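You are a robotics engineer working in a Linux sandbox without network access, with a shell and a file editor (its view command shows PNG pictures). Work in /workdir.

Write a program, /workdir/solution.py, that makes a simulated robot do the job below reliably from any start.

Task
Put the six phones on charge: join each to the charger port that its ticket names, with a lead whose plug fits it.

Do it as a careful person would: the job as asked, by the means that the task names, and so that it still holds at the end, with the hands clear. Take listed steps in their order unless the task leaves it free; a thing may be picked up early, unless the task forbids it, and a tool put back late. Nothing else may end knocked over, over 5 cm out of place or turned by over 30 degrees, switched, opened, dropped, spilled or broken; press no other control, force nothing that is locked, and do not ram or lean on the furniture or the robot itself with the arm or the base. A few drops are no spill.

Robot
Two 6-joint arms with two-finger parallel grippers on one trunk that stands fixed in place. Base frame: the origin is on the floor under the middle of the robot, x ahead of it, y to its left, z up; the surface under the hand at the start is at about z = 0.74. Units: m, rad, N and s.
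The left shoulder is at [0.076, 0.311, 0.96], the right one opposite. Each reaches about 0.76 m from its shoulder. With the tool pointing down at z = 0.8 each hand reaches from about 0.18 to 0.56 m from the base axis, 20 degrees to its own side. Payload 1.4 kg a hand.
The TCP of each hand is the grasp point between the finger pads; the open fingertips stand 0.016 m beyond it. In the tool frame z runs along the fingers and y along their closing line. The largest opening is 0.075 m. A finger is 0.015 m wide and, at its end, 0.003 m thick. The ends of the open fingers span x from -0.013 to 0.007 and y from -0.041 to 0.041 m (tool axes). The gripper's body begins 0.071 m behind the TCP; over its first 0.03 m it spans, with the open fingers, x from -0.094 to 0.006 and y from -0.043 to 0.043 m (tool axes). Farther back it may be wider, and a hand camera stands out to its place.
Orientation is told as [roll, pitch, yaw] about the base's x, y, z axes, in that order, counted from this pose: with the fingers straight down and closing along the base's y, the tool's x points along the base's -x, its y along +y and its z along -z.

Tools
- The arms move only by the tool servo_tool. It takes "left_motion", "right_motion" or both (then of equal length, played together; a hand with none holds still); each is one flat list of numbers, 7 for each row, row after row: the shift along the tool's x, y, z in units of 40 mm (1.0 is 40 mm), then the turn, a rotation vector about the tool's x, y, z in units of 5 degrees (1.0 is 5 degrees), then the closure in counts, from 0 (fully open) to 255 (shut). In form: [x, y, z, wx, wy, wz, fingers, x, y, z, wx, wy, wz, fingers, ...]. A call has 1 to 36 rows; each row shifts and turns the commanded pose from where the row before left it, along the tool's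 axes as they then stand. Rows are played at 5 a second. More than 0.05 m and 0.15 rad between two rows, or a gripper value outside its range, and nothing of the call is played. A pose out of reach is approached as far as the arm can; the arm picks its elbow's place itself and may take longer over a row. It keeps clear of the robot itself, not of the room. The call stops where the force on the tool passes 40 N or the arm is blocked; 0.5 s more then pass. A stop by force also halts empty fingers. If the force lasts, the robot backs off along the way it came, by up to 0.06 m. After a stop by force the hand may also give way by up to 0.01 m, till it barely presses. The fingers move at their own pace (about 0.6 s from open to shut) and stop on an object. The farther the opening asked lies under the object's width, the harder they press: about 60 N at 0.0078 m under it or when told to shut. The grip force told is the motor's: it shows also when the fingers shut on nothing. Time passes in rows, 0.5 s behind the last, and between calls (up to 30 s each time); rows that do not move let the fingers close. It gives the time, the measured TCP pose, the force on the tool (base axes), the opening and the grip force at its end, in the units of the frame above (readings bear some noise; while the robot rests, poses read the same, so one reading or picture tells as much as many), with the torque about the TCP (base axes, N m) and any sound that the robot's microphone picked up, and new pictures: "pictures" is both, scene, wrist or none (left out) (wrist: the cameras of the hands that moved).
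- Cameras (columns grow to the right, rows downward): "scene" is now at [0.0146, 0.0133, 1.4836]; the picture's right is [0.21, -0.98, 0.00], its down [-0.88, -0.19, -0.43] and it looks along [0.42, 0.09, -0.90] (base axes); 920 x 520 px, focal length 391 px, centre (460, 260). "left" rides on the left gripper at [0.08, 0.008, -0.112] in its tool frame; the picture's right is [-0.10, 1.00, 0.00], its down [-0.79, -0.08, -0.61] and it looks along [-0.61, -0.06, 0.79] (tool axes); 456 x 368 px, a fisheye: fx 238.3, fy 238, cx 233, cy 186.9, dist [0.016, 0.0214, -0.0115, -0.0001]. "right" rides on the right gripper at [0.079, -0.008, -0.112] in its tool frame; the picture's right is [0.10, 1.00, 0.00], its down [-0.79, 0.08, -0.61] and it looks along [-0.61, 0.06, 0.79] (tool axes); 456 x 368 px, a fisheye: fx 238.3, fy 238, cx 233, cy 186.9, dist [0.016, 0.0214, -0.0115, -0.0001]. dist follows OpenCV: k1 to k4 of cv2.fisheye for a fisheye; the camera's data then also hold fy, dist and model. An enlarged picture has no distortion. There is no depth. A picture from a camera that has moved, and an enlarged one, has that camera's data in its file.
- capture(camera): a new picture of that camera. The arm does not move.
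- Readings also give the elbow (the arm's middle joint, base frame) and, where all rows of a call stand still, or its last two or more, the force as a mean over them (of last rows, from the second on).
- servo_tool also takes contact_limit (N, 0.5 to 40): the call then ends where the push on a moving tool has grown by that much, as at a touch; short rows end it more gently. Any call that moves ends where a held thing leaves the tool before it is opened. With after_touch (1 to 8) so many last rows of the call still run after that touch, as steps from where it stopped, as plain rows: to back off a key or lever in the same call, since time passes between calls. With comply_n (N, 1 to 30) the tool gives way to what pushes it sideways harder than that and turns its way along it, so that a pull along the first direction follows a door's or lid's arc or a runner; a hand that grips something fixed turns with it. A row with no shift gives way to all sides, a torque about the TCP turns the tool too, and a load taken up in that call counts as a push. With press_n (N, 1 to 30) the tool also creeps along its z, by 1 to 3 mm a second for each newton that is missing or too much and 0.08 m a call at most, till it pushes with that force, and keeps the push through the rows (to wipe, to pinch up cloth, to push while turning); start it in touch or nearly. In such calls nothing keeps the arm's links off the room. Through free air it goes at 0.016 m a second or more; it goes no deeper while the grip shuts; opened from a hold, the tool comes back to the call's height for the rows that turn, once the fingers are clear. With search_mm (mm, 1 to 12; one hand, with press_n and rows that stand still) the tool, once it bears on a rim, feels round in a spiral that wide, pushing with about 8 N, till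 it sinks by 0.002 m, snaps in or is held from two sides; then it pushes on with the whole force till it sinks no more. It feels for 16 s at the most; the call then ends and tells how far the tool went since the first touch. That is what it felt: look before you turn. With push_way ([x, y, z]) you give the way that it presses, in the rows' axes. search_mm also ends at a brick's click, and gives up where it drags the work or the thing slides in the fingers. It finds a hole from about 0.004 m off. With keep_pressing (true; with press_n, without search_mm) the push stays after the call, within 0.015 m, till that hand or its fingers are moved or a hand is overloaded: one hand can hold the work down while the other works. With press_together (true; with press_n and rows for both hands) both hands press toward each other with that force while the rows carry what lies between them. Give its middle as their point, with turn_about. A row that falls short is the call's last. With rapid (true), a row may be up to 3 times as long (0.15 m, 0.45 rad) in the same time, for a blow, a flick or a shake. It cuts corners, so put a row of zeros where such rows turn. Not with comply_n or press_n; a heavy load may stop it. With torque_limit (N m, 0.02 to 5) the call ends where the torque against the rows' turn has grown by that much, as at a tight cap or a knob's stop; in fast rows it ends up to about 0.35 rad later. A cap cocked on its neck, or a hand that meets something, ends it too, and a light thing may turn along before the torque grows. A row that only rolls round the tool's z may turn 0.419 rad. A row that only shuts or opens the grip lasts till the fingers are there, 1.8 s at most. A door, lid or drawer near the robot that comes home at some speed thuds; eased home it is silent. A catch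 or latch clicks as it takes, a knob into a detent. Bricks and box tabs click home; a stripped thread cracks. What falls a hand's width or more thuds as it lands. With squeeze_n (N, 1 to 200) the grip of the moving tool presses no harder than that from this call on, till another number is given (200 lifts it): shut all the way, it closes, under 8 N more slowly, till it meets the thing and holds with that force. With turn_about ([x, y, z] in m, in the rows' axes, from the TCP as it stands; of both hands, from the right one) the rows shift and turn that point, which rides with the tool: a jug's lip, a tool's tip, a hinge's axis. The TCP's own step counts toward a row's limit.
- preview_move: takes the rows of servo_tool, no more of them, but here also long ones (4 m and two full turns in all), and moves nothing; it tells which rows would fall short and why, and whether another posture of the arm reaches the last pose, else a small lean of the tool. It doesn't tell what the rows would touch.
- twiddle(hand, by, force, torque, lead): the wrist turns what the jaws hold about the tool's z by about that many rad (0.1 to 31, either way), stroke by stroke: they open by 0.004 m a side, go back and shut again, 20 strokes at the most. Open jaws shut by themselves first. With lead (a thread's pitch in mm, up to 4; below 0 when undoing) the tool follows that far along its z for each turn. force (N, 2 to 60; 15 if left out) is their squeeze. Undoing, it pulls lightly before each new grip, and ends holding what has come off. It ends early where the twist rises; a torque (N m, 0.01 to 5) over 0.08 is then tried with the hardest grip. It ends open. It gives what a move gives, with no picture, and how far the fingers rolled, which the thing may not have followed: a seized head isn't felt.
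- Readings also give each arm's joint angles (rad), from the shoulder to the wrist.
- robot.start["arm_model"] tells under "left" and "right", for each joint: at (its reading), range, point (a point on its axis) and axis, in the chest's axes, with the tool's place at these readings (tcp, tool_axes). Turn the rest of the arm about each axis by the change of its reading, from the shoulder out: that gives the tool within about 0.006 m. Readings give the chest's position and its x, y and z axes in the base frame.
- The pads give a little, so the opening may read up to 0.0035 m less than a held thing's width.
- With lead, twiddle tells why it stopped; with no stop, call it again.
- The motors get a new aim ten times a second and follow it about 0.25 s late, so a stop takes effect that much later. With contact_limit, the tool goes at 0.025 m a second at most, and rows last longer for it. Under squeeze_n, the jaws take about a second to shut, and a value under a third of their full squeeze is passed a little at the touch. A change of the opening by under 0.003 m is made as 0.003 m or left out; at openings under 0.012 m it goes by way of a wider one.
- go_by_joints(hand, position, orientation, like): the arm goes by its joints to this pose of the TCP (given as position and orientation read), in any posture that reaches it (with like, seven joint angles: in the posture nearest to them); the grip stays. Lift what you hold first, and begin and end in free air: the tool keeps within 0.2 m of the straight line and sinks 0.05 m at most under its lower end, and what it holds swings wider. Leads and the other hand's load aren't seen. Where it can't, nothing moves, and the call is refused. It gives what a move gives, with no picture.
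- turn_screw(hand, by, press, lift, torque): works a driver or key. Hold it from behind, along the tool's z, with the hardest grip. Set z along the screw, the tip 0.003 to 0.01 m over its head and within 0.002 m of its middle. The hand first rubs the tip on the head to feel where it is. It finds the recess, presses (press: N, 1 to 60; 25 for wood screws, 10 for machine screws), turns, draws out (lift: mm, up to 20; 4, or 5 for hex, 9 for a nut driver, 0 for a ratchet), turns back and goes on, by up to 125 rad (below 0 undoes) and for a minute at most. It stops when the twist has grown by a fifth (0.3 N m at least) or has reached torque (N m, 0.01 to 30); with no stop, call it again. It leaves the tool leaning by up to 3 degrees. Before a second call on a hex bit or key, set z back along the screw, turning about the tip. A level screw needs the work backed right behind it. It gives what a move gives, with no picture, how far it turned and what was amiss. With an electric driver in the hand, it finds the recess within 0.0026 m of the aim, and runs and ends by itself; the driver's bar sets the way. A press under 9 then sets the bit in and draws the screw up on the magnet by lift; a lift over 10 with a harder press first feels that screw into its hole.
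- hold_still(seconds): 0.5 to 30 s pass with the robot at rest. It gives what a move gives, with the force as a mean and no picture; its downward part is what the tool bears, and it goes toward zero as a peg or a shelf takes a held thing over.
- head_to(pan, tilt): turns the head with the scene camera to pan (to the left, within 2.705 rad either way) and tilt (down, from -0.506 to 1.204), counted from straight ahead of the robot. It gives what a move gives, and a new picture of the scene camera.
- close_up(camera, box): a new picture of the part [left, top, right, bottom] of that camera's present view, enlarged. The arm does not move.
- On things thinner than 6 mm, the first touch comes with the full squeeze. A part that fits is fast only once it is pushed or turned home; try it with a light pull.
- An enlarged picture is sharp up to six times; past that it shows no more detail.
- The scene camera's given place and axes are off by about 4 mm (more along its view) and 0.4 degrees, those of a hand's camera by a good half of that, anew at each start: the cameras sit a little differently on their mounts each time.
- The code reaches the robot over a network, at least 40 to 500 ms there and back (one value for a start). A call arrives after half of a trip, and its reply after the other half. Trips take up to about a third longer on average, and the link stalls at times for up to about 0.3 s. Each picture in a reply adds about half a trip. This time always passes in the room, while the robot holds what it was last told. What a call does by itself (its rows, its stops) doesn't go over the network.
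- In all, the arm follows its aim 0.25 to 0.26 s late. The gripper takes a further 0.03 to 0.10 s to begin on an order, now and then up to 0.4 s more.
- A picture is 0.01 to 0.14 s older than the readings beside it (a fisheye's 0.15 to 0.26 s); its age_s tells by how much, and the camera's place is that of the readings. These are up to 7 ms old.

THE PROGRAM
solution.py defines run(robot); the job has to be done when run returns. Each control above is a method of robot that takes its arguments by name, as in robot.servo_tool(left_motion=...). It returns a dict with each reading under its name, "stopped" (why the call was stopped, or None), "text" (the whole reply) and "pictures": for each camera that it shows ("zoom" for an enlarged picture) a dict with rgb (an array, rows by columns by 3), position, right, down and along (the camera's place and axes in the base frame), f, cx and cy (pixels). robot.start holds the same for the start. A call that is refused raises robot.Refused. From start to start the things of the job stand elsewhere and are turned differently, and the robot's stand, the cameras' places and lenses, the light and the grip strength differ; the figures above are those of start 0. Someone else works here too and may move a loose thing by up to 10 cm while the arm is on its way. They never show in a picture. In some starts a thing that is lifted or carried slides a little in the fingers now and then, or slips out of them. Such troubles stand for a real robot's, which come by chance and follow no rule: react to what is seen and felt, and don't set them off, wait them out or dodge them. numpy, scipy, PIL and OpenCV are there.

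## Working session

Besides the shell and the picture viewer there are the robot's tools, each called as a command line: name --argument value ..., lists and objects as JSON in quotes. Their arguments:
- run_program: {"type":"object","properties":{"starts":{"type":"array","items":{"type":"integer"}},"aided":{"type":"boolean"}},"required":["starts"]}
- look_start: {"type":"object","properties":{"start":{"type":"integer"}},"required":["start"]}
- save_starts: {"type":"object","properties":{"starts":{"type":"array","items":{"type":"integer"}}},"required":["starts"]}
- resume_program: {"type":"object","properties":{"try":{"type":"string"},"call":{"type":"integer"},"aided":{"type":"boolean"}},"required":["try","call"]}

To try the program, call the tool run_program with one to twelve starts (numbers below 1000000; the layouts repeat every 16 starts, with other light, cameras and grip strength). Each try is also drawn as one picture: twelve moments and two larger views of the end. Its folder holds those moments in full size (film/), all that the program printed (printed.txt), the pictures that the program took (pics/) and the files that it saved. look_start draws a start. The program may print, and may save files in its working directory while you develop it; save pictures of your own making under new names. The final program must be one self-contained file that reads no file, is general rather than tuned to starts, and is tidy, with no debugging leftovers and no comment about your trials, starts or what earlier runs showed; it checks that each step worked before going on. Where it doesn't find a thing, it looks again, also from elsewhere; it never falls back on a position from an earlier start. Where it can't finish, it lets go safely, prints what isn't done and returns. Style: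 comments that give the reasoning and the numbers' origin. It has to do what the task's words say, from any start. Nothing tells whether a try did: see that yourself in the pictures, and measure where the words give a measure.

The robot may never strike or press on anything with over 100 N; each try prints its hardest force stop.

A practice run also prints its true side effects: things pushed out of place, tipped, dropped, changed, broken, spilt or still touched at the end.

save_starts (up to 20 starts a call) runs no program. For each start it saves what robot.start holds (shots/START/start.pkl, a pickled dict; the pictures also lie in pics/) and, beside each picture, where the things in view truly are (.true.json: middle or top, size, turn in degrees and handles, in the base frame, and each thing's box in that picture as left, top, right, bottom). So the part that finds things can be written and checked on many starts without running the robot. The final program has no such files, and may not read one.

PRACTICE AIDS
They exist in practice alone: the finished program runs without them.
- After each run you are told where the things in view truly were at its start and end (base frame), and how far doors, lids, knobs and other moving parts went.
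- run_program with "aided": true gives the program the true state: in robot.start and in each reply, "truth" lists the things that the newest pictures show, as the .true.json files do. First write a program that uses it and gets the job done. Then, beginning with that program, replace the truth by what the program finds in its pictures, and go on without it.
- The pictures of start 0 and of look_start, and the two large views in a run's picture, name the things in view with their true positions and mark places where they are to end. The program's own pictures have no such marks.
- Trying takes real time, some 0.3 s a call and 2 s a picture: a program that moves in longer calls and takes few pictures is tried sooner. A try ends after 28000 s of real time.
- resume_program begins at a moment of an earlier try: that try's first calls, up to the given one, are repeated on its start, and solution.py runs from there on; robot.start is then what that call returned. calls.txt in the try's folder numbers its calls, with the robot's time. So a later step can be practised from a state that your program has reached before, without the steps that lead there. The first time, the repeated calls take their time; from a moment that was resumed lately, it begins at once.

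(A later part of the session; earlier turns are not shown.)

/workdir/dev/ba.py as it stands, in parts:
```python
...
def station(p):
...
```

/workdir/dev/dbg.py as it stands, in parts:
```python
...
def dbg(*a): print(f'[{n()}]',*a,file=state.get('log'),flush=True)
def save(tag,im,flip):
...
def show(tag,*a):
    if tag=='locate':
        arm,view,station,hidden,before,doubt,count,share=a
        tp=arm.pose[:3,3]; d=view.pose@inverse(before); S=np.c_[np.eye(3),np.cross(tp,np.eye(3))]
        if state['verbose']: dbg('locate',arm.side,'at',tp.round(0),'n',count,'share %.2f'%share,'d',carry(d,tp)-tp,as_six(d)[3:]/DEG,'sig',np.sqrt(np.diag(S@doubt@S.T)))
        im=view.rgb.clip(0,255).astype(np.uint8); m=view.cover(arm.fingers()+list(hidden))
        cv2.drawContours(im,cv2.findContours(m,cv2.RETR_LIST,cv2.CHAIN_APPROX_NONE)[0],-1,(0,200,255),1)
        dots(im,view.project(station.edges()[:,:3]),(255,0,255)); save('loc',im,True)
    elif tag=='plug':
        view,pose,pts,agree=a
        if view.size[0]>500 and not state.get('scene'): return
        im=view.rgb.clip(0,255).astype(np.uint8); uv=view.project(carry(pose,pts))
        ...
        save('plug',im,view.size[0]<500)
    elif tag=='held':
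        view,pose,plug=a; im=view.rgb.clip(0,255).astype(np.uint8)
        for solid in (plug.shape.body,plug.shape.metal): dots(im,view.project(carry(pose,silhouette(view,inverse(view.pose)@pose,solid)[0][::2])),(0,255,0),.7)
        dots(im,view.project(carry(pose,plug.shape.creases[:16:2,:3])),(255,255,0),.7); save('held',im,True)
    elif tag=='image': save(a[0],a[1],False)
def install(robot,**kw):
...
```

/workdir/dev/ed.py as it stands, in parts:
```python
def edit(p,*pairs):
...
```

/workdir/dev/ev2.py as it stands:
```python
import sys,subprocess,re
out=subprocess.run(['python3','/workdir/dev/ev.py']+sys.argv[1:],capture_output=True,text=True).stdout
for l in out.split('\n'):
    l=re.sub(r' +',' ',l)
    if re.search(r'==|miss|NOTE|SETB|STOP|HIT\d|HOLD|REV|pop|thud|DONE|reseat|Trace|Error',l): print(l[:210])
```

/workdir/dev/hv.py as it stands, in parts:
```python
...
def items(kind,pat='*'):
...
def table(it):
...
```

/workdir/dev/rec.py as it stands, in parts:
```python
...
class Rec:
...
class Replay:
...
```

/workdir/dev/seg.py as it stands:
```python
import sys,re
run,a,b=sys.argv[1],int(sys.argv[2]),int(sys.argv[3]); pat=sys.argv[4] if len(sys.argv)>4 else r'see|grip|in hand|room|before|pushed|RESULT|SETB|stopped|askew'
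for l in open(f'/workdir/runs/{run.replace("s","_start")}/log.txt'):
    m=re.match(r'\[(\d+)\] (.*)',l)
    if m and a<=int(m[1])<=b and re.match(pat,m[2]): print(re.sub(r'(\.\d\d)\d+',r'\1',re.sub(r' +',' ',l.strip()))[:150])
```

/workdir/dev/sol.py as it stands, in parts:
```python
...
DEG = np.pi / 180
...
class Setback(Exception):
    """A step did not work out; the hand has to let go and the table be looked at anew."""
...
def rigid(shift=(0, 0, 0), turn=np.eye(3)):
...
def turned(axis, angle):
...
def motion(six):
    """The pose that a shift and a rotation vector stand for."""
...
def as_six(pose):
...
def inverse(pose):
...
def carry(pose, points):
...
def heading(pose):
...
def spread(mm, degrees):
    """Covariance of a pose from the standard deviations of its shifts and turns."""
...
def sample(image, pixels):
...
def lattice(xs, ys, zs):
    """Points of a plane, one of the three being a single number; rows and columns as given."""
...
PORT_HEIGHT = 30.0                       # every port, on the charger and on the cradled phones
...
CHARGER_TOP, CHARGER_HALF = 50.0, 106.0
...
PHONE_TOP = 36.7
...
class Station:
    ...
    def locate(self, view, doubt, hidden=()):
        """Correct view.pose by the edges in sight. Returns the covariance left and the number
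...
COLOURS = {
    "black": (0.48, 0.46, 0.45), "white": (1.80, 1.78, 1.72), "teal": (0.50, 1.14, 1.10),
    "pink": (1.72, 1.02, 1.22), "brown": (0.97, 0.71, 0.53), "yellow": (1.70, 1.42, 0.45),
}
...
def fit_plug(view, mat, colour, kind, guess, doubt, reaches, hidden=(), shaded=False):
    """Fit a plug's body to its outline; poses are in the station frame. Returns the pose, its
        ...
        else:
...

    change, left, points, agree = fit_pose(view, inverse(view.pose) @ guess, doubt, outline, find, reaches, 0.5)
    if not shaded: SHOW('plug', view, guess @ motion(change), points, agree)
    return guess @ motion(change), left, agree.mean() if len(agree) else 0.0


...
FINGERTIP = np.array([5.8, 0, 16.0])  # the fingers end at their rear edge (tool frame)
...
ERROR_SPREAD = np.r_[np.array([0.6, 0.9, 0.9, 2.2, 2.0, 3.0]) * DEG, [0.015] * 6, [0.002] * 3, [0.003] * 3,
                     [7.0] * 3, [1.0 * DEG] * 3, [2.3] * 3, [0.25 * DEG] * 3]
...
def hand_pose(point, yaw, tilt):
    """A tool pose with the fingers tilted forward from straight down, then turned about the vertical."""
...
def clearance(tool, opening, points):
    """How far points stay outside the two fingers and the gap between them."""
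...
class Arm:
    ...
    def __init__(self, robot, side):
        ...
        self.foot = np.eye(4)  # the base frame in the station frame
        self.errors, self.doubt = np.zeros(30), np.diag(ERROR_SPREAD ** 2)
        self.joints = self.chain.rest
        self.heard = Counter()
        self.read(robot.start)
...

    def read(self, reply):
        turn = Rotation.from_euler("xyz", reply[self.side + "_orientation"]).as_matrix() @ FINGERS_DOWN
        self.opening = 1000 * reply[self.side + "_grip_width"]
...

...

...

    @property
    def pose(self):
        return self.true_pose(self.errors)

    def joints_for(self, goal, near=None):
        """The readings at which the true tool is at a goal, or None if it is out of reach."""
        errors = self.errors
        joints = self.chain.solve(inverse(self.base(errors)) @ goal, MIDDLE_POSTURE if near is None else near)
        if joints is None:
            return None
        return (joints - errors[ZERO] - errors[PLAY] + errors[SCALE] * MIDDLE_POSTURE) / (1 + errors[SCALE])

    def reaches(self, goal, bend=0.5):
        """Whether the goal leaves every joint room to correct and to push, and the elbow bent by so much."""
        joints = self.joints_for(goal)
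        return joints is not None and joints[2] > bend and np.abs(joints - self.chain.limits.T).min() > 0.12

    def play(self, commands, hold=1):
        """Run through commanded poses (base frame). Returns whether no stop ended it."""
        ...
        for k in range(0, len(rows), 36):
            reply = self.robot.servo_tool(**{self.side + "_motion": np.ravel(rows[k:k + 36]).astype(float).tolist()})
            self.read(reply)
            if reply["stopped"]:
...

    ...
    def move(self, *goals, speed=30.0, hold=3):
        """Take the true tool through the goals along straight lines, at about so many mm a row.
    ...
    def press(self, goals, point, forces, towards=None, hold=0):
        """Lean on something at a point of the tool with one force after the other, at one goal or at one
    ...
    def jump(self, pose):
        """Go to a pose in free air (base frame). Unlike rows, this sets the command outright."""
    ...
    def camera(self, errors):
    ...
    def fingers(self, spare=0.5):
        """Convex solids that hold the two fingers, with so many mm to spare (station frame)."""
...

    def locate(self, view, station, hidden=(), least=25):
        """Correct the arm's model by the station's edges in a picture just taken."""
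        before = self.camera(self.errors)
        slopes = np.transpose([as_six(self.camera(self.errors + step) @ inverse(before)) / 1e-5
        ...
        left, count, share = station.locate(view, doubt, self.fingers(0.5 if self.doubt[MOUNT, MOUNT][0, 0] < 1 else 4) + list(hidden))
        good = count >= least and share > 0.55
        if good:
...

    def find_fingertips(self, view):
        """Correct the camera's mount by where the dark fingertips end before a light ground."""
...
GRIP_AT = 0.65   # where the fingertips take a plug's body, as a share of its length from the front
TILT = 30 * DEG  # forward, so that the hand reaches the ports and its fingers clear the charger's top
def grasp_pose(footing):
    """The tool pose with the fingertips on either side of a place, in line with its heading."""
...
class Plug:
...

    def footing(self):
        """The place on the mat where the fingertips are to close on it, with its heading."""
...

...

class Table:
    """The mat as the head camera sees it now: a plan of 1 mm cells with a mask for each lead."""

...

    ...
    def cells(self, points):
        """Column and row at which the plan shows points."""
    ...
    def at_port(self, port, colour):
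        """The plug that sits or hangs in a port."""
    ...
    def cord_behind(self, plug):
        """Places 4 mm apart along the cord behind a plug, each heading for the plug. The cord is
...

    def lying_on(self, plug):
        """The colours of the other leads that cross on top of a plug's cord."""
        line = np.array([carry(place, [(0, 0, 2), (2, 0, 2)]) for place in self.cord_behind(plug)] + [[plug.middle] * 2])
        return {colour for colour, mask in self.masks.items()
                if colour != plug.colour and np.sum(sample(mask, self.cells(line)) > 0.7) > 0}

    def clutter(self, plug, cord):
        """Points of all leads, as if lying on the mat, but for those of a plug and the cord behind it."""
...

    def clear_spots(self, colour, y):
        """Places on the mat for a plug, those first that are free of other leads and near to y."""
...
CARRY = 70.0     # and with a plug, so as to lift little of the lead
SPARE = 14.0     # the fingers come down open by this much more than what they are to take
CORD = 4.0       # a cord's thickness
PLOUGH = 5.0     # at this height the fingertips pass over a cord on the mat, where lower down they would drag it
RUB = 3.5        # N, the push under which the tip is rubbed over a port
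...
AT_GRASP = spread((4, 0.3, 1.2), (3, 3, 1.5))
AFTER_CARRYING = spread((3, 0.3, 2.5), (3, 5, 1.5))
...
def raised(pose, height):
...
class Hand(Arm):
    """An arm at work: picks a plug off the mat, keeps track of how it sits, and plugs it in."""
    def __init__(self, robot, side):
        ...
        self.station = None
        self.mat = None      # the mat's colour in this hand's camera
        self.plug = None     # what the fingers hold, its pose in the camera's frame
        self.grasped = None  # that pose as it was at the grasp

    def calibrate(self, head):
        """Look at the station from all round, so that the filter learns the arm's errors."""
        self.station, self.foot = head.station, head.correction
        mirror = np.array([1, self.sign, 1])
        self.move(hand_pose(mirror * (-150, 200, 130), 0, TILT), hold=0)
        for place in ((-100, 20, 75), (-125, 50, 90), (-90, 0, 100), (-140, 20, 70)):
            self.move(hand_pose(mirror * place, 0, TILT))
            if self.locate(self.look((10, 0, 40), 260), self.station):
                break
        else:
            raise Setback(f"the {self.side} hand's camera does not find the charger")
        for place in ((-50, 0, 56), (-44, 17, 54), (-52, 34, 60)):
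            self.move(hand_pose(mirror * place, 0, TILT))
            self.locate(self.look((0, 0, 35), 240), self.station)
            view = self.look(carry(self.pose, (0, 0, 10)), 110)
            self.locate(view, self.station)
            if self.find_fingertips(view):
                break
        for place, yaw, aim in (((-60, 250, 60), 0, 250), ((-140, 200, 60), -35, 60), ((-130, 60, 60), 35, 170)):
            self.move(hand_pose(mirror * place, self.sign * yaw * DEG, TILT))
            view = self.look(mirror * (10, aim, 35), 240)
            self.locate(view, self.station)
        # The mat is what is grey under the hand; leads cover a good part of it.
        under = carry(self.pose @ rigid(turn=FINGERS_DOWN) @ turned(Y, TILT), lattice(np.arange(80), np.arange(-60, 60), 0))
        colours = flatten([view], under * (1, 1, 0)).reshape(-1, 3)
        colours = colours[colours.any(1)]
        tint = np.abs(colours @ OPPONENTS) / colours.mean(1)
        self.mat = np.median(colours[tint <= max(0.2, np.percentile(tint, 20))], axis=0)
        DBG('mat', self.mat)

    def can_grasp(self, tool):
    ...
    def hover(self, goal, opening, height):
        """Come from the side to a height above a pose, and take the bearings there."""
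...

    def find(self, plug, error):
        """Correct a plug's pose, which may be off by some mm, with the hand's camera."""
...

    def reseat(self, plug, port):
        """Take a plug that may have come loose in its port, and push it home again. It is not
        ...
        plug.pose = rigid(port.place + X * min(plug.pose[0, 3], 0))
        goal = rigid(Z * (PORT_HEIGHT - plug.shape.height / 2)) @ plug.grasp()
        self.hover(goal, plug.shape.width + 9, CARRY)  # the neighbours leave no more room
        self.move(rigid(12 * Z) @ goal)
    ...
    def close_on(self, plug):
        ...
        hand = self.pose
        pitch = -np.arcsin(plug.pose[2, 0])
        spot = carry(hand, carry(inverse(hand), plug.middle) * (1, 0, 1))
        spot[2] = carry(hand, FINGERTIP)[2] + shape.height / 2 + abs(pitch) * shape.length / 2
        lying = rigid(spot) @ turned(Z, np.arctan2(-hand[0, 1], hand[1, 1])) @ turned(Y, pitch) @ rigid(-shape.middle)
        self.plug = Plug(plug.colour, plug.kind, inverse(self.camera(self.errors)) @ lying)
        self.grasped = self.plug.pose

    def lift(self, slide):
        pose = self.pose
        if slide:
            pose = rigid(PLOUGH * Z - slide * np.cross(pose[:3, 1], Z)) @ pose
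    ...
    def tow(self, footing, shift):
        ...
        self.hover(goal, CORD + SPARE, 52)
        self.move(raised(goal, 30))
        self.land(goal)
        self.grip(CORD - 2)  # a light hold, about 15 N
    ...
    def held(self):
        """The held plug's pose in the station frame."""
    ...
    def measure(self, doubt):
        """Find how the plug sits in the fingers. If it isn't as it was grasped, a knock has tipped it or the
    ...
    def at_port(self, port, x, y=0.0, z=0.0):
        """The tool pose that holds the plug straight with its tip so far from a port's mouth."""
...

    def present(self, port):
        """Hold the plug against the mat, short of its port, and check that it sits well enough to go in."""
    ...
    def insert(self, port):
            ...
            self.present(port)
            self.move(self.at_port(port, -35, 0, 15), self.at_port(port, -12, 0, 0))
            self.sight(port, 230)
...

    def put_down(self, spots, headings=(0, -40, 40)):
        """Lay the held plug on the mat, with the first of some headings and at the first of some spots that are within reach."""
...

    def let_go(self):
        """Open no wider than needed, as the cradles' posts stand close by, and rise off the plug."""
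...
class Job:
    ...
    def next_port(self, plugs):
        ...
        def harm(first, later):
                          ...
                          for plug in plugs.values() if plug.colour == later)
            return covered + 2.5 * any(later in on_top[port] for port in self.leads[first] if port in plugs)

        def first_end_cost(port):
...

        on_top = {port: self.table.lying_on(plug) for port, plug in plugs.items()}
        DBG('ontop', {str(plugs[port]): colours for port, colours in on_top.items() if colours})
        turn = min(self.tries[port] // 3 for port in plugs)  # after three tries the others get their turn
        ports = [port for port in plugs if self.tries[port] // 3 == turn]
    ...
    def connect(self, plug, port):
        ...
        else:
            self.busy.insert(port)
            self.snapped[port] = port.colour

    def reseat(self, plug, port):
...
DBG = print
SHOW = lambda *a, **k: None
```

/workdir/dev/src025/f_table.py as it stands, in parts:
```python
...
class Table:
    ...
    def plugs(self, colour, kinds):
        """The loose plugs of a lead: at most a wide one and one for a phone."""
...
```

```bash
cd /workdir && cp -r src dev/src032 && cp dev/sol.py dev/sol032.py && python3 - <<'E'
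import sys; sys.path.insert(0,'dev')
from ed import edit
edit('e_arm.py',
("""        self.errors, self.doubt = np.zeros(30), np.diag(ERROR_SPREAD ** 2)
        self.joints = self.chain.rest
""","""        self.forget()
        self.joints = self.chain.rest
"""),
("""    def read(self, reply):
""","""    def forget(self):
        self.errors, self.doubt = np.zeros(30), np.diag(ERROR_SPREAD ** 2)

    def read(self, reply):
"""),
("def play(self, commands, hold=1):","def play(self, commands, hold=1, **options):"),
("""            reply = self.robot.servo_tool(**{self.side + "_motion": np.ravel(rows[k:k + 36]).astype(float).tolist()})
""","""            options[self.side + "_motion"] = np.ravel(rows[k:k + 36]).astype(float).tolist()
            reply = self.robot.servo_tool(**options)
"""),
(("    def locate(self, view, station, hidden=(), least=25):","        before = "),
'''    def locate(self, view, station, hidden=(), least=25, least_share=0.55):
        """Correct the arm's model by the station's edges in a picture just taken, if enough of them fit."""
'''),
("share > 0.55","share > least_share"))
edit('f_table.py',
(("    def footing(self):","class Table:"),
'''    @property
    def pitch(self):
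        """How far its nose points down."""
        return -np.arcsin(self.pose[2, 0])

    def footing(self):
        """The place where the fingertips are to close on it, with its heading: on the mat, unless
        the plug is higher up than the error of a sighting can account for."""
        spot = carry(self.pose, -GRIP_AT * self.shape.length * X) - Z * self.shape.height / 2
        return rigid(spot * (1, 1, spot[2] > 3)) @ turned(Z, heading(self.pose))

    def grasp(self, ahead=0):
        """The tool pose that takes it, or one that lies so much farther ahead. It follows a marked pitch."""
        dip = np.clip(self.pitch - np.clip(self.pitch, -6 * DEG, 6 * DEG), -8 * DEG, 25 * DEG)
        return grasp_pose(self.footing() @ rigid(ahead * X) @ self.hold @ turned(Y, dip))


'''),
(("    def lying_on(self, plug):","    def clutter"),
'''    def lying_on(self, plug):
        """For each other lead, at how many places 2 mm apart it covers a plug's cord."""
        line = np.array([carry(place, [(0, 0, 2), (2, 0, 2)]) for place in self.cord_behind(plug)] + [[plug.middle] * 2])
        return Counter({colour: np.sum(sample(mask, self.cells(line)) > 0.7)
                        for colour, mask in self.masks.items() if colour != plug.colour})

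'''))
edit('h_job.py',
("""            return covered + 2.5 * any(later in on_top[port] for port in self.leads[first] if port in plugs)
""","""            return covered + 2.5 * (on_top[first][later] > on_top[later][first])
"""),
("""        on_top = {port: self.table.lying_on(plug) for port, plug in plugs.items()}
        DBG('ontop', {str(plugs[port]): colours for port, colours in on_top.items() if colours})
""","""        on_top = {colour: Counter() for colour in COLOURS}
        for plug in plugs.values():
            on_top[plug.colour] += self.table.lying_on(plug)
        DBG('ontop', {colour: {k: int(v) for k, v in counts.items()} for colour, counts in on_top.items() if counts})
"""),
("            self.busy.insert(port)\n","            self.busy.insert(port, self.table.clear_spots(plug.colour, port.place[1]))\n"))
edit('g_hand.py',
("""        self.mat = None      # the mat's colour in this hand's camera
""","""        self.eye = None      # where the head camera is
        self.mat = None      # the mat's colour in this hand's camera
"""),
(("    def calibrate(self, head):","        under = carry("),
'''    def calibrate(self, head):
        """Look at the station from all round, so that the filter learns the arm's errors. The first look takes
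        in a phone, as the charger's row of ports fits just as well when it is shifted by one."""
        def sees_station(place, yaw, aim, width=240):
            self.move(hand_pose(mirror * place, self.sign * yaw * DEG, TILT))
            return self.locate(self.look(mirror * (10, aim, 35), width), self.station, least_share=0.8)

        def sees_fingertips(place):
            if not sees_station(place, 0, 0):
                return False
            view = self.look(carry(self.pose, (0, 0, 10)), 110)
            self.locate(view, self.station)
            return self.find_fingertips(view)

        self.station, self.foot, self.eye = head.station, head.correction, head.overview.pose[:3, 3]
        mirror = np.array([1, self.sign, 1])
        for y in (125, 200, 90, 260):
            self.forget()
            self.move(hand_pose(mirror * (-150, 200, 130), 0, TILT), hold=0)
            if (sees_station((-120, y, 80), 0, y, 300)
                    and any(sees_fingertips(place) for place in ((-50, 0, 56), (-44, 17, 54), (-52, 34, 60)))
                    and sees_station((-60, 250, 60), 0, 250)
                    and sees_station((-140, 200, 60), -35, 60)
                    and sees_station((-130, 60, 60), 35, 170)):
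                break
        else:
            raise Setback(f"the {self.side} hand's camera does not find the station")
        # The mat is what is grey under the hand; leads cover a good part of it.
        view = self.look(mirror * (10, 170, 35), 240)
'''),
(("    def find(self, plug, error):","    def reseat("),
'''    def find(self, plug, error, maybe_propped=False):
        """Correct a plug's pose, which may be off by some mm, with the hand's camera. The head camera
        takes it to lie flat, but other cords may prop up all of it, or its tail, along that line of sight."""
        view = self.look(plug.middle, 70)
        sight = (self.eye - plug.middle) @ plug.pose[:3, :3] / (self.eye - plug.middle)[2]
        ways = np.array([np.r_[sight, 0, 0, 0], np.r_[0, 0, 0, np.cross(sight, X) / plug.shape.length], np.r_[0, 0, 0, X * DEG]])

        def fit(*propped):  # mm of the whole, mm more of the tail, degrees of roll
            doubt = spread((error, error, 1.2), (3, 3, 5)) + any(propped) * ways.T @ np.diag([2, 3, 10]) ** 2 @ ways
            pose, _, share = fit_plug(view, self.mat, plug.colour, plug.kind, plug.pose @ motion(propped @ ways), doubt,
                                      (2 * error, 1.3 * error, 0.7 * error, 1, 0.6), self.fingers())
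            return share - 0.12 * any(propped), pose

        fits = [fit(0, 0, 0)]
        if maybe_propped and fits[0][0] < 0.7:
            fits += [fit(whole, tail, roll) for whole, tail, roll in product((0, 4, 9), (-4, 0, 6, 12), (0, -20, 20))
                     if whole + tail >= 0]
        share, pose = max(fits, key=lambda pair: pair[0])
        DBG('see', plug, 'share %.2f' % share, as_six(inverse(plug.pose) @ pose) / np.r_[1, 1, 1, [DEG] * 3], 'first %.2f' % fits[0][0])
        SHOW('seen', view, pose, plug)
        if share < 0.35:
            raise Setback(f"the {plug} is not where it was seen")
        plug.pose = pose

    def land(self, goal):
        """Bring the fingertips down to a pose. If that is on the mat, touching it is the surest way to get their height right."""
        if carry(goal, FINGERTIP)[2] > 1:
            DBG('NOTE propped', carry(goal, FINGERTIP)[2].round(1))
            self.move(goal, speed=8)
        else:
            self.move(rigid(-2 * Z) @ goal, speed=8, hold=0)
            self.press(rigid(-2 * Z) @ goal, FINGERTIP, [-2 * Z], hold=2)
        DBG('down', as_six(inverse(goal) @ self.pose) / np.r_[1, 1, 1, [DEG] * 3], 'z', carry(self.pose, FINGERTIP)[2])

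    def pick(self, plug, landing, slide):
        """Take a plug off the mat. To get past other cords the fingers may land so far ahead of their
        place and plough to it, and then slide the plug back by so much before they lift it."""
        self.hover(plug.grasp(landing), plug.shape.width + SPARE, 52)
        self.find(plug, 3, maybe_propped=True)
        self.move(rigid(LOOK * Z) @ plug.grasp(landing))
        self.find(plug, 1.5)
        self.move(rigid(LOOK * Z) @ plug.grasp(landing))
        if landing:
            self.move(rigid(PLOUGH * Z) @ plug.grasp(landing), rigid(PLOUGH * Z) @ plug.grasp(), speed=8)
            self.find(plug, 3)
        self.land(plug.grasp())
        self.close_on(plug)
        self.lift(slide)

'''),
("        goal = rigid(Z * (PORT_HEIGHT - plug.shape.height / 2)) @ plug.grasp()\n","        goal = plug.grasp()\n"),
("""        pitch = -np.arcsin(plug.pose[2, 0])
""",""),
("""        spot[2] = carry(hand, FINGERTIP)[2] + shape.height / 2 + abs(pitch) * shape.length / 2
        lying = rigid(spot) @ turned(Z, np.arctan2(-hand[0, 1], hand[1, 1])) @ turned(Y, pitch) @ rigid(-shape.middle)
""","""        on_mat = plug.footing()[2, 3] == 0
        spot[2] = carry(hand, FINGERTIP)[2] + shape.height / 2 + on_mat * abs(plug.pitch) * shape.length / 2
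        lying = rigid(spot) @ turned(Z, np.arctan2(-hand[0, 1], hand[1, 1])) @ turned(Y, plug.pitch) @ rigid(-shape.middle)
"""),
("""    def lift(self, slide):
        pose = self.pose
""","""    def lift(self, slide=0):
        \"\"\"See how the plug has been taken, slide it back by so much and lift it.\"\"\"
        self.measure(AT_GRASP)
        self.grasped, pose = self.plug.pose, self.pose
"""),
("        self.move(raised(goal, 30))\n        self.land(goal)","        self.move(rigid(LOOK * Z) @ goal)\n        self.land(goal)"),
("PLOUGH = 5.0 ","LOOK = 13.0      # at this height the fingertips are just over the plugs on the mat\nPLOUGH = 5.0 "),
(("    def present(self, port):","            self.move(self.at_port(port, -35"),
'''    def sits_well(self, port):
        """Hold the plug up short of its port, and check that it sits so that the hand can take it home."""
        shape = self.plug.shape
        y = self.sign * max(self.sign * port.place[1], -30)  # the far ports are at the end of the arm's reach
        self.move(hand_pose((-105, y, CARRY), 0, 15 * DEG))
        self.jump(self.command)
        if self.opening < shape.width - 2.6:  # the pads give by about a millimetre
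            raise Setback(f"the {self.plug} is on its side or has slipped")
        self.measure(AFTER_CARRYING)
        home = self.at_port(port, shape.tip)
        face = lattice(0, np.arange(-20, 21) + port.place[1], CHARGER_TOP if port in self.station.charger else PHONE_TOP)
        DBG('room', clearance(home, self.opening, face), 'tilt', np.arcsin(home[0, 2]) / DEG, 'roll', np.arcsin(home[2, 1]) / DEG)
        # Tilted by more than 48 degrees, the hand has its camera down among the cords.
        return (self.plug.quality > 0.3 and 15 * DEG < np.arcsin(home[0, 2]) < 48 * DEG
                and self.reaches(home, 0.3) and clearance(home, self.opening, face) > 0)

    def tamp(self, spots):
        """Set a plug straight that has tipped in the fingers, by pressing it on the mat under a light hold."""
        DBG('NOTE tamp')
        goal = self.over_mat(spots)
        try:
            self.play([], hold=3, squeeze_n=6)
            self.land(goal)
        finally:
            self.play([], hold=3, squeeze_n=200)
        self.close_on(Plug(self.plug.colour, self.plug.kind, rigid(self.held()[:3, 3] * (1, 1, 0)) @ turned(Z, heading(self.held()))))
        self.lift()

    def insert(self, port, spots):
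        """Plug in what the fingers hold. The spots are free places on the mat."""
        for attempt, top in enumerate(np.array([0, 1.3, -0.5, 2.5]) + {"wide": 0.5, "small": 0.7, "pin": 1.5}[port.kind]):
            if not self.sits_well(port) or attempt == 2:
                self.tamp(spots)
                if not self.sits_well(port):
                    raise Setback(f"the {self.plug} sits badly in the fingers")
'''),
(("    def put_down(self, spots","    def let_go"),
'''    def over_mat(self, spots, headings=(0, -40, 40)):
        """Bring the held plug just over the mat, with the first of some headings and at the first
        of some spots that are within reach. Returns the tool pose that will set it down."""
        for angle, spot in product(headings, spots):
            goal = grasp_pose(rigid(spot) @ turned(Z, angle * DEG))
            if self.can_grasp(goal):
                back = rigid(-25 * X * (self.held()[0, 3] > -25)) @ self.pose  # it may stick in a port
                self.move(back, raised(back, CARRY), raised(goal, CARRY), rigid(LOOK * Z) @ goal, speed=20, hold=0)
                return goal
        raise Setback("no place on the mat is within reach")

    def put_down(self, *places):
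        if carry(self.pose, FINGERTIP)[2] > LOOK + 5:
            self.move(rigid(2 * Z) @ self.over_mat(*places), speed=8)
        self.let_go()

'''))
edit('d_plugs.py',("    if not shaded: SHOW('plug', view, guess @ motion(change), points, agree)\n",""))
s=open('dev/dbg.py').read()
s=s.replace("elif tag=='held':","elif tag in('held','seen'):").replace("save('held',im,True)","save(tag,im,True)")
open('dev/dbg.py','w').write(s)
E
python3 dev/build.py; cat > dev/t25.py <<'E'
"""Replay an old record with the old code, and run the new find on each first look."""
import sys; sys.path.insert(0,'dev')
import sol, sol032 as old, rec, dbg, numpy as np, copy, shutil, time
run=sys.argv[1]; R=rec.Replay(run); shutil.rmtree('v/f',ignore_errors=True); dbg.install(R,dir='v/f'); old.DBG=lambda *a:None
if '032' in run:
    lean=old.Hand.lean
    def spy(self,goal,forces,towards=None):
        r=lean(self,goal,forces,towards)
        if towards is not None: self.look(self.pose[:3,3],200)
        return r
    old.Hand.lean=spy
find=old.Hand.find; cal=old.Hand.calibrate; hover=old.Hand.hover; st={}
def cal2(self,head): self.eye=head.overview.pose[:3,3]; cal(self,head)
def hover2(self,*a): st['first']=True; hover(self,*a)
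def find2(self,plug,error):
    first,st['first']=st['first'],False
    look=self.look; views=[]
    self.look=lambda *a:(views.append(look(*a)),views[-1])[1]
    p=sol.Plug(plug.colour,plug.kind,plug.pose.copy())
    try: find(self,plug,error)
    finally:
        if first:
            self.look=lambda *a:views[0]; logs=[]; d=sol.DBG; sol.DBG=lambda *a:logs.append(a); t=time.time()
            try: sol.Hand.find(self,p,3,True)
            except sol.Setback: pass
            sol.DBG=d
            if float(logs[0][-1].split()[1])<0.7: print(R.n,*logs[0],'foot %.1f pitch %.0f'%(p.footing()[2,3],p.pitch/sol.DEG),'%.1fs'%(time.time()-t))
        del self.look
old.Hand.find=find2; old.Hand.calibrate=cal2; old.Hand.hover=hover2
try: old.run(R)
except SystemExit as e: print(e)
E
time python3 dev/t25.py runs/032_start14 2>&1 | cut -c1-170
```

```text
594 see teal wide plug share 0.74 [-1.68  0.19 -0.11 -6.42 21.29 13.62] first 0.29 foot 7.1 pitch 23 0.6s
621 see teal wide plug share 0.67 [ 0.95 -2.51 -1.18 -8.54 20.04 17.6 ] first 0.32 foot 6.5 pitch 23 0.6s
632 see teal wide plug share 0.68 [ 0.61 -2.69 -1.01 -8.04 19.46 17.15] first 0.33 foot 6.8 pitch 23 0.6s
659 see black wide plug share 0.66 [-0.68  0.92 -1.57 -0.9  16.64 10.86] first 0.50 foot 4.0 pitch 18 0.6s
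688 see black wide plug share 0.65 [ 0.36 -0.02  0.32  3.17 -1.88  1.24] first 0.65 foot 0.0 pitch -4 0.6s
715 see black wide plug share 0.72 [ 4.6  -0.83 -3.23 10.29  1.21  0.88] first 0.68 foot 0.0 pitch -1 0.5s
755 see teal wide plug share 0.64 [-0.83 -0.44 -1.71 -4.64 25.96 15.43] first 0.27 foot 6.7 pitch 27 0.5s
766 see teal wide plug share 0.65 [-1.24 -0.48 -1.47 -5.05 25.96 15.38] first 0.29 foot 6.9 pitch 27 0.6s
Not done: phone 1 from the left is not joined to charger port 2.
real	1m25.351s
user	1m25.936s
sys	0m0.883s
```

```bash
cd /workdir && python3 dev/mont.py -c 5 v/a.png v/f/0{594,621,659,715,755}*
```

```text
(no output)
```

View /workdir/v/a.png

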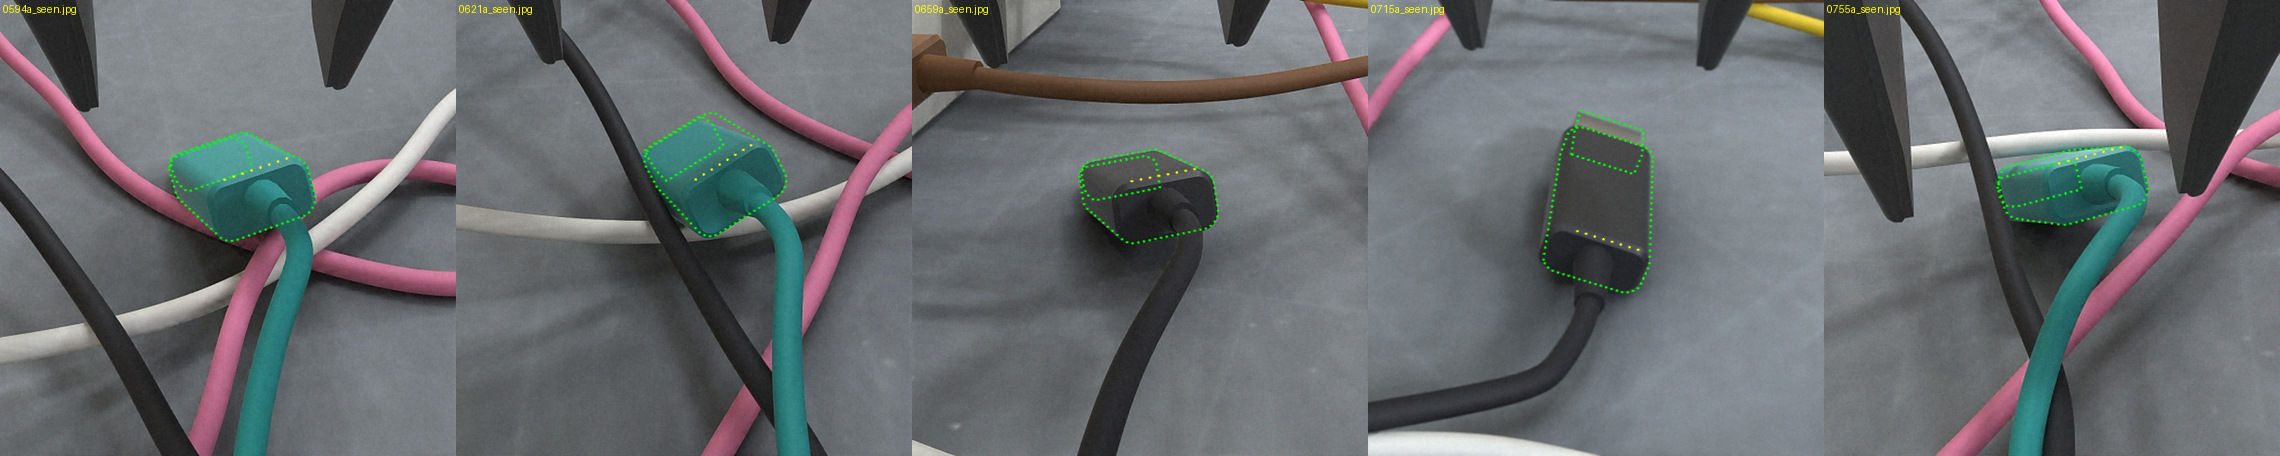

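```bash
cd /workdir && cat > solution.py <<'E'
import sys,time; sys.path.insert(0,'/workdir/dev')
import sol
from sol import *
from rec import Rec
import dbg
def run(robot):
    robot=Rec(robot); dbg.install(robot,log=open('log.txt','w')); t0=time.time()
    pick=Hand.pick; st=[0]
    def pick2(self,plug,*a):
        st[0]+=1
        if st[0]==1: plug.hold=turned(Y,19*DEG)
        return pick(self,plug,*a)
    Hand.pick=pick2
    sol.run(robot)
    print('T %.0f'%(time.time()-t0))
E
```

```text
(no output)
```

run_program --starts '[14,15,19,25]'

```text
start 14: the program ran to its end; ended at 1120 s after 749 calls; force stops 0; side effects: none; picture: runs/033_start14/film.png
truly, at the start (base frame, m): white lead middle [0.277, -0.007, 0.742]; white wide plug middle [0.417, 0.018, 0.744], turned -88.0 degrees; white small plug middle [0.42, -0.024, 0.744], turned -88.0 degrees; black lead middle [0.276, 0.271, 0.743]; black wide plug middle [0.409, 0.336, 0.744], turned -76.0 degrees; black pin plug middle [0.415, 0.294, 0.744], turned -70.0 degrees; yellow lead middle [0.328, -0.378, 0.742]; yellow wide plug middle [0.428, -0.276, 0.744], turned -53.0 degrees; yellow small plug middle [0.454, -0.309, 0.744], turned -53.0 degrees; teal lead middle [0.31, 0.264, 0.743]; teal wide plug middle [0.435, 0.197, 0.744], turned -123.0 degrees; teal small plug middle [0.411, 0.162, 0.744], turned -128.0 degrees; pink lead middle [0.361, 0.067, 0.742]; pink wide plug middle [0.5, 0.038, 0.744], turned -110.0 degrees; pink small plug middle [0.486, -0.002, 0.744], turned -110.0 degrees; brown lead middle [0.312, -0.179, 0.742]
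truly, at the end (base frame, m): white lead middle [0.406, -0.014, 0.751]; white wide plug middle [0.53, 0.105, 0.772], turned -90.0 degrees; white small plug middle [0.531, -0.146, 0.772], turned -90.0 degrees; black lead middle [0.445, 0.164, 0.764]; black wide plug middle [0.53, 0.004, 0.772], turned -96.0 degrees; black pin plug middle [0.534, 0.271, 0.772], turned -90.0 degrees; yellow lead middle [0.4, -0.143, 0.751]; yellow wide plug middle [0.53, -0.031, 0.772], turned -90.0 degrees; yellow small plug middle [0.531, -0.234, 0.772], turned -90.0 degrees; teal lead middle [0.436, 0.2, 0.759]; teal wide plug middle [0.53, 0.071, 0.772], turned -90.0 degrees; teal small plug middle [0.53, 0.357, 0.772], turned -78.0 degrees; pink lead middle [0.428, 0.062, 0.75]; pink wide plug middle [0.53, -0.065, 0.772], turned -90.0 degrees; pink small plug middle [0.531, 0.185, 0.771], turned -90.0 degrees; brown lead middle [0.429, -0.143, 0.755]
Not done: phone 2 from the left is not joined to charger port 4.
T 885

start 15: the program ran to its end; ended at 783 s after 536 calls; force stops 0; side effects: none; picture: runs/033_start15/film.png
truly, at the start (base frame, m): white lead middle [0.301, 0.007, 0.743]; white wide plug middle [0.446, 0.004, 0.744], turned -97.0 degrees; white small plug middle [0.435, -0.032, 0.744], turned -90.0 degrees; black lead middle [0.355, 0.33, 0.742]; black wide plug middle [0.498, 0.341, 0.744], turned -94.0 degrees; black pin plug middle [0.499, 0.298, 0.744], turned -94.0 degrees; yellow lead middle [0.295, -0.348, 0.742]; yellow wide plug middle [0.401, -0.251, 0.744], turned -56.0 degrees; yellow small plug middle [0.425, -0.286, 0.744], turned -56.0 degrees; teal lead middle [0.313, 0.243, 0.742]; teal wide plug middle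 [0.456, 0.228, 0.744], turned -104.0 degrees; teal small plug middle [0.446, 0.187, 0.744], turned -105.0 degrees; pink lead middle [0.312, 0.041, 0.742]; pink wide plug middle [0.445, 0.104, 0.744], turned -67.0 degrees; pink small plug middle [0.45, 0.06, 0.744], turned -69.0 degrees; brown lead middle [0.308, -0.181, 0.742]
truly, at the end (base frame, m): white lead middle [0.406, -0.018, 0.751]; white wide plug middle [0.531, 0.105, 0.772], turned -90.0 degrees; white small plug middle [0.531, -0.146, 0.772], turned -90.0 degrees; black lead middle [0.461, 0.112, 0.765]; black wide plug middle [0.53, 0.003, 0.772], turned -89.0 degrees; black pin plug middle [0.534, 0.271, 0.772], turned -89.0 degrees; yellow lead middle [0.399, -0.129, 0.753]; yellow wide plug middle [0.53, -0.031, 0.772], turned -90.0 degrees; yellow small plug middle [0.531, -0.233, 0.772], turned -90.0 degrees; teal lead middle [0.432, 0.213, 0.754]; teal wide plug middle [0.531, 0.071, 0.772], turned -90.0 degrees; teal small plug middle [0.532, 0.36, 0.772], turned -90.0 degrees; pink lead middle [0.424, 0.06, 0.753]; pink wide plug middle [0.531, -0.065, 0.772], turned -90.0 degrees; pink small plug middle [0.532, 0.185, 0.772], turned -90.0 degrees; brown lead middle [0.428, -0.147, 0.754]
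T 581

start 19: the program ran to its end; ended at 823 s after 556 calls; force stops 0; side effects: none; picture: runs/033_start19/film.png
truly, at the start (base frame, m): white lead middle [0.354, 0.02, 0.744]; white wide plug middle [0.498, -0.008, 0.744], turned -109.0 degrees; white small plug middle [0.477, -0.046, 0.744], turned -106.0 degrees; black lead middle [0.358, 0.369, 0.742]; black wide plug middle [0.498, 0.394, 0.744], turned -88.0 degrees; black pin plug middle [0.504, 0.352, 0.744], turned -88.0 degrees; yellow lead middle [0.301, -0.305, 0.742]; yellow wide plug middle [0.407, -0.209, 0.744], turned -56.0 degrees; yellow small plug middle [0.431, -0.244, 0.744], turned -56.0 degrees; teal lead middle [0.331, 0.234, 0.742]; teal wide plug middle [0.469, 0.198, 0.744], turned -113.0 degrees; teal small plug middle [0.453, 0.159, 0.744], turned -113.0 degrees; pink lead middle [0.296, 0.034, 0.743]; pink wide plug middle [0.428, 0.087, 0.744], turned -77.0 degrees; pink small plug middle [0.44, 0.049, 0.744], turned -76.0 degrees; brown lead middle [0.261, -0.032, 0.742]
truly, at the end (base frame, m): white lead middle [0.473, 0.043, 0.76]; white wide plug middle [0.529, 0.107, 0.772], turned -99.0 degrees; white small plug middle [0.531, -0.146, 0.772], turned -91.0 degrees; black lead middle [0.452, 0.193, 0.756]; black wide plug middle [0.53, 0.003, 0.772], turned -91.0 degrees; black pin plug middle [0.534, 0.272, 0.772], turned -91.0 degrees; yellow lead middle [0.399, -0.136, 0.752]; yellow wide plug middle [0.531, -0.031, 0.772], turned -90.0 degrees; yellow small plug middle [0.531, -0.234, 0.772], turned -90.0 degrees; teal lead middle [0.434, 0.212, 0.752]; teal wide plug middle [0.53, 0.071, 0.771], turned -90.0 degrees; teal small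 plug middle [0.531, 0.36, 0.772], turned -90.0 degrees; pink lead middle [0.44, 0.048, 0.752]; pink wide plug middle [0.53, -0.065, 0.772], turned -90.0 degrees; pink small plug middle [0.532, 0.185, 0.772], turned -89.0 degrees; brown lead middle [0.443, -0.118, 0.754]
T 663

start 25: the program ran to its end; ended at 930 s after 609 calls; force stops 0; side effects: none; picture: runs/033_start25/film.png
truly, at the start (base frame, m): white lead middle [0.313, -0.098, 0.743]; white wide plug middle [0.433, -0.012, 0.744], turned -61.0 degrees; white small plug middle [0.448, -0.06, 0.744], turned -63.0 degrees; black lead middle [0.365, 0.314, 0.742]; black wide plug middle [0.492, 0.289, 0.744], turned -89.0 degrees; black pin plug middle [0.498, 0.247, 0.744], turned -89.0 degrees; yellow lead middle [0.369, -0.37, 0.742]; yellow wide plug middle [0.486, -0.287, 0.744], turned -63.0 degrees; yellow small plug middle [0.505, -0.325, 0.744], turned -63.0 degrees; teal lead middle [0.301, 0.261, 0.742]; teal wide plug middle [0.443, 0.248, 0.744], turned -104.0 degrees; teal small plug middle [0.434, 0.207, 0.744], turned -104.0 degrees; pink lead middle [0.345, 0.031, 0.742]; pink wide plug middle [0.454, 0.122, 0.744], turned -59.0 degrees; pink small plug middle [0.478, 0.087, 0.744], turned -59.0 degrees; brown lead middle [0.339, -0.085, 0.743]
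truly, at the end (base frame, m): white lead middle [0.436, -0.063, 0.755]; white wide plug middle [0.53, 0.105, 0.772], turned -90.0 degrees; white small plug middle [0.531, -0.146, 0.772], turned -90.0 degrees; black lead middle [0.447, 0.147, 0.756]; black wide plug middle [0.53, 0.003, 0.772], turned -91.0 degrees; black pin plug middle [0.535, 0.272, 0.772], turned -90.0 degrees; yellow lead middle [0.414, -0.148, 0.752]; yellow wide plug middle [0.53, -0.031, 0.772], turned -90.0 degrees; yellow small plug middle [0.531, -0.234, 0.772], turned -90.0 degrees; teal lead middle [0.43, 0.214, 0.753]; teal wide plug middle [0.531, 0.071, 0.772], turned -90.0 degrees; teal small plug middle [0.531, 0.36, 0.772], turned -90.0 degrees; pink lead middle [0.42, 0.065, 0.753]; pink wide plug middle [0.53, -0.065, 0.772], turned -90.0 degrees; pink small plug middle [0.531, 0.186, 0.772], turned -90.0 degrees; brown lead middle [0.439, -0.142, 0.755]
T 744
```

```bash
cd /workdir; python3 dev/ev2.py runs/033* | cut -c1-200; for s in 14 15 19 25; do python3 dev/seg.py 033s$s 40 80 'grip|in hand|room|NOTE|down|stopped' | cut -c1-100; done
```

```text
== runs/033_start14
[47] white small [-124. -44.] 2 phone 4 [l, r] q1.48 NOTE[62] tamp SETBACK[73] the white small plug sits badly in the fingers
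[375] brown pin [ -89. -212.] 2 phone 6 [r] q1.50 land 6 slide 0 room 7 STOP[400]: stopped in row 11 (right hand): the arm was blocked; the commanded p HIT3
[446] black wide [-118. 288.] 65 port 4 [l] q1.44 land 0 slide 0 room -0 NOTE[446] tow left [-129. 264.] [-46. -39.] NOTE[453] tow grip 2.8
[462] black pin [-116. 243.] 49 phone 2 [l] q1.12 land -3 slide 40 room -2 NOTE[462] tow right [-207. 119.] [-20. -48.] NOTE[469] tow grip 2.8
[478] black pin [-152. 209.] 56 phone 2 [l] q1.32 land -3 slide 9 room -2 miss miss NOTE[539] tamp STOP[565]: stopped in row 7 (left hand): the arm was blocked; the commanded pos HIT
[576] black wide [-67. 301.] 56 port 4 [l] q1.46 miss HIT NOTE[634] lost phone 2 from the left black pin plug
[634] black pin [-57. 147.] 33 phone 2 [l] q0.77 land -9 slide 43 room -1 NOTE[634] tow left [-110. 143.] [-29. 43.] NOTE[641] tow grip 3.0
[650] black pin [-75. 156.] 17 phone 2 [l] q0.66 land 0 slide 37 room -2 SETBACK[660] the fingers closed on something else than the black pin plu
[668] black pin [-95. 146.] -155 phone 2 [l, r] q0.94 land -3 slide 40 room -2 REVERSED NOTE[668] tow left [-37. 132.] [-45. -45.] NOTE[675] tow grip 2.0
[684] black pin [-117. 148.] -160 phone 2 [l, r] q0.78 land -42 slide 58 room 7 REVERSED SETBACK[688] the black pin plug is not where it was seen
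[695] black pin [-98. 161.] 29 phone 2 [l] q0.76 land -3 slide 40 room -2 NOTE[695] tow left [-135. 149.] [-52. 1.] NOTE[702] tow grip 2.8
[711] black pin [-121. 170.] 37 phone 2 [l, r] q0.71 land -42 slide 48 room 5 NOTE[711] tow left [-152. 154.] [-52. -1.] NOTE[718] tow grip 2.8
[727] black pin [-140. 186.] 27 phone 2 [l] q0.80 land -42 slide 38 room 7 SETBACK[731] the black pin plug is not where it was seen
[738] black pin [-128. 176.] 37 phone 2 [l, r] q0.78 land -24 slide 44 room 2 SETBACK[742] the black pin plug is not where it was seen DONE[749] 11
== runs/033_start15
[47] white wide [-99. -15.] -7 port 1 [l, r] q1.49 NOTE[62] tamp SETBACK[73] the white wide plug sits badly in the fingers
[338] teal small [-68. 164.] 45 phone 1 [l] q1.50 land 3 slide 24 room -2 NOTE[338] tow left [-150. 81.] [-51. 10.] NOTE[345] tow grip 2.9
[495] yellow small [-109. -300.] -37 phone 5 [r] q1.50 land -42 slide 28 room 3 HIT DONE[536] 12
== runs/033_start19
[47] white wide [-47. -27.] -18 port 1 [l, r] q1.47 NOTE[62] tamp SETBACK[73] the white wide plug sits badly in the fingers
[160] pink small [-60. 76.] 24 phone 3 [l, r] q1.28 land 3 slide 26 room -2 NOTE[160] tow right [-196. -6.] [-42. -30.] STOP[167]: stopped in row 2 (right hand): the held thing left the tool; the com 
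[213] pink small [-76. 73.] 36 phone 3 [l, r] q1.50 land 0 slide 29 room -2 HIT3
[385] teal small [-90. 140.] -22 phone 1 [l] q1.50 land 0 slide 7 room 7 miss HIT
[523] yellow wide [-136. -226.] 15 port 5 [r] q1.50 HIT DONE[556] 12
== runs/033_start25
[47] yellow wide [ -59. -308.] 26 port 5 [r] q1.47 NOTE[62] tamp SETBACK[73] the yellow wide plug sits badly in the fingers
[409] black pin [-30. 214.] 79 phone 2 [l] q1.32 land 0 slide 0 room -12 HOLD5 NOTE[409] tow left [-152. 80.] [-52. 3.] NOTE[416] tow grip 2.7
[425] black pin [-41. 187.] 71 phone 2 [l] q1.38 land 0 slide 0 room -16 HOLD5 NOTE[425] tow left [-168. 73.] [-52. -7.] NOTE[432] tow grip 2.6
[441] black pin [-62. 145.] 43 phone 2 [l] q1.08 land 0 slide 19 room -2 NOTE[441] tow left [-154. 75.] [-92. -9.] NOTE[448] tow grip 2.7
[457] white small [-128. -80.] -116 phone 4 [l] q0.76 land 0 slide 29 room -2 NOTE[457] tow right [-107. -29.] [ 9. 59.] NOTE[464] tow grip 15.0
[473] white wide [-114. 15.] 70 port 1 [r] q1.44 land 12 slide 0 room 7 NOTE[487] handed over
[538] white wide [-160. 99.] 51 port 1 [l, r] q1.47 land 18 slide 3 room 5 HIT3
[576] black pin [-53. 135.] 52 phone 2 [l] q1.43 land 0 slide 3 room 7 HIT DONE[609] 12
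[56] down [ 1.93 0.08 1.61 0.13 0.27 -0.08] z -1.93
[57] grip 11.0
[58] in hand share 0.65 [ 2.85 -0.15 0.28 0.59 -2.83 0.47] first 0.65
[62] in hand share 0.72 [ 1.55 -0.11 2.29 0.32 -9.05 0.68] first 0.72
[62] room 6.28 tilt 2.64 roll -1.18
[62] NOTE tamp
[66] down [ 2.03 -0.73 1.31 0.04 0.36 -0.18] z -2.16
[68] grip 11.0
[69] in hand share 0.59 [ 1.99 -0.01 3.08 -0.21 -12.5 0.19] first 0.44
[73] in hand share 0.68 [ 0.54 -0.04 1.66 0.68 -4.89 0.56] first 0.68
[73] room 13.12 tilt 12.25 roll -0.55
[56] down [ 1.16 -0.53 1.5 -0.04 0.19 0.19] z -1.68
[57] grip 14.7
[58] in hand share 0.70 [ 0.91 0.08 0.11 -0.23 -0.23 0.11] first 0.70
[62] in hand share 0.63 [ 2.9 0.01 2.22 -0.03 -0.53 0.33] first 0.63
[62] room -2.40 tilt 10.98 roll 0.33
[62] NOTE tamp
[66] down [ 0.48 -0.51 0.3 0.25 0.15 -0.05] z -0.50
[68] grip 14.7
[69] in hand share 0.24 [-1.17 0.03 -0.31 -0.37 -1.2 -0.19] first 0.24
[73] in hand share 0.41 [ -3.11 -1.07 -11.59 -2.34 28.01 -1.87] first 0.23
[73] room 21.42 tilt 56.65 roll 1.91
[56] down [-0.16 0.76 1.57 0.12 0.07 0.1 ] z -1.50
[57] grip 14.8
[58] in hand share 0.72 [ 1.72 0.03 0.52 0.12 -0.79 -0.3 ] first 0.72
[62] in hand share 0.64 [ 3.91 -0.93 0.98 0.26 4.18 -0.71] first 0.52
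[62] room -0.19 tilt 15.80 roll -0.56
[62] NOTE tamp
[66] down [-0.03 0.78 1.67 -0.29 -0.25 0.05] z -1.41
[68] grip 14.8
[69] in hand share 0.39 [ -1.08 -0.15 3.57 0.85 -11.14 -0.1 ] first 0.35
[73] in hand share 0.54 [ 2.98 -0.09 5.01 -0.54 -13.58 1.34] first 0.54
[73] room -3.25 tilt 5.51 roll -0.27
[56] down [ 0.1 -1.02 1.94 0.14 -0.16 0.09] z -1.93
[57] grip 14.7
[58] in hand share 0.91 [ 0.71 -0.11 0.51 0.31 -0.12 0.12] first 0.91
[62] in hand share 0.94 [-0.16 -0.07 0.1 0.01 0.13 -0.08] first 0.94
[62] room -6.51 tilt 11.94 roll -0.17
[62] NOTE tamp
[66] down [ 0.71 1.72 -0.1 -0.45 0.09 -0.02] z -0.26
[68] grip 14.7
[69] in hand share 0.90 [ 3.02 -0.1 4. 0.42 -13.87 0.01] first 0.90
[73] in hand share 0.93 [-1.89 -0.09 1.83 0. -0.42 -0.03] first 0.93
[73] room -4.01 tilt 15.61 roll -0.05
```

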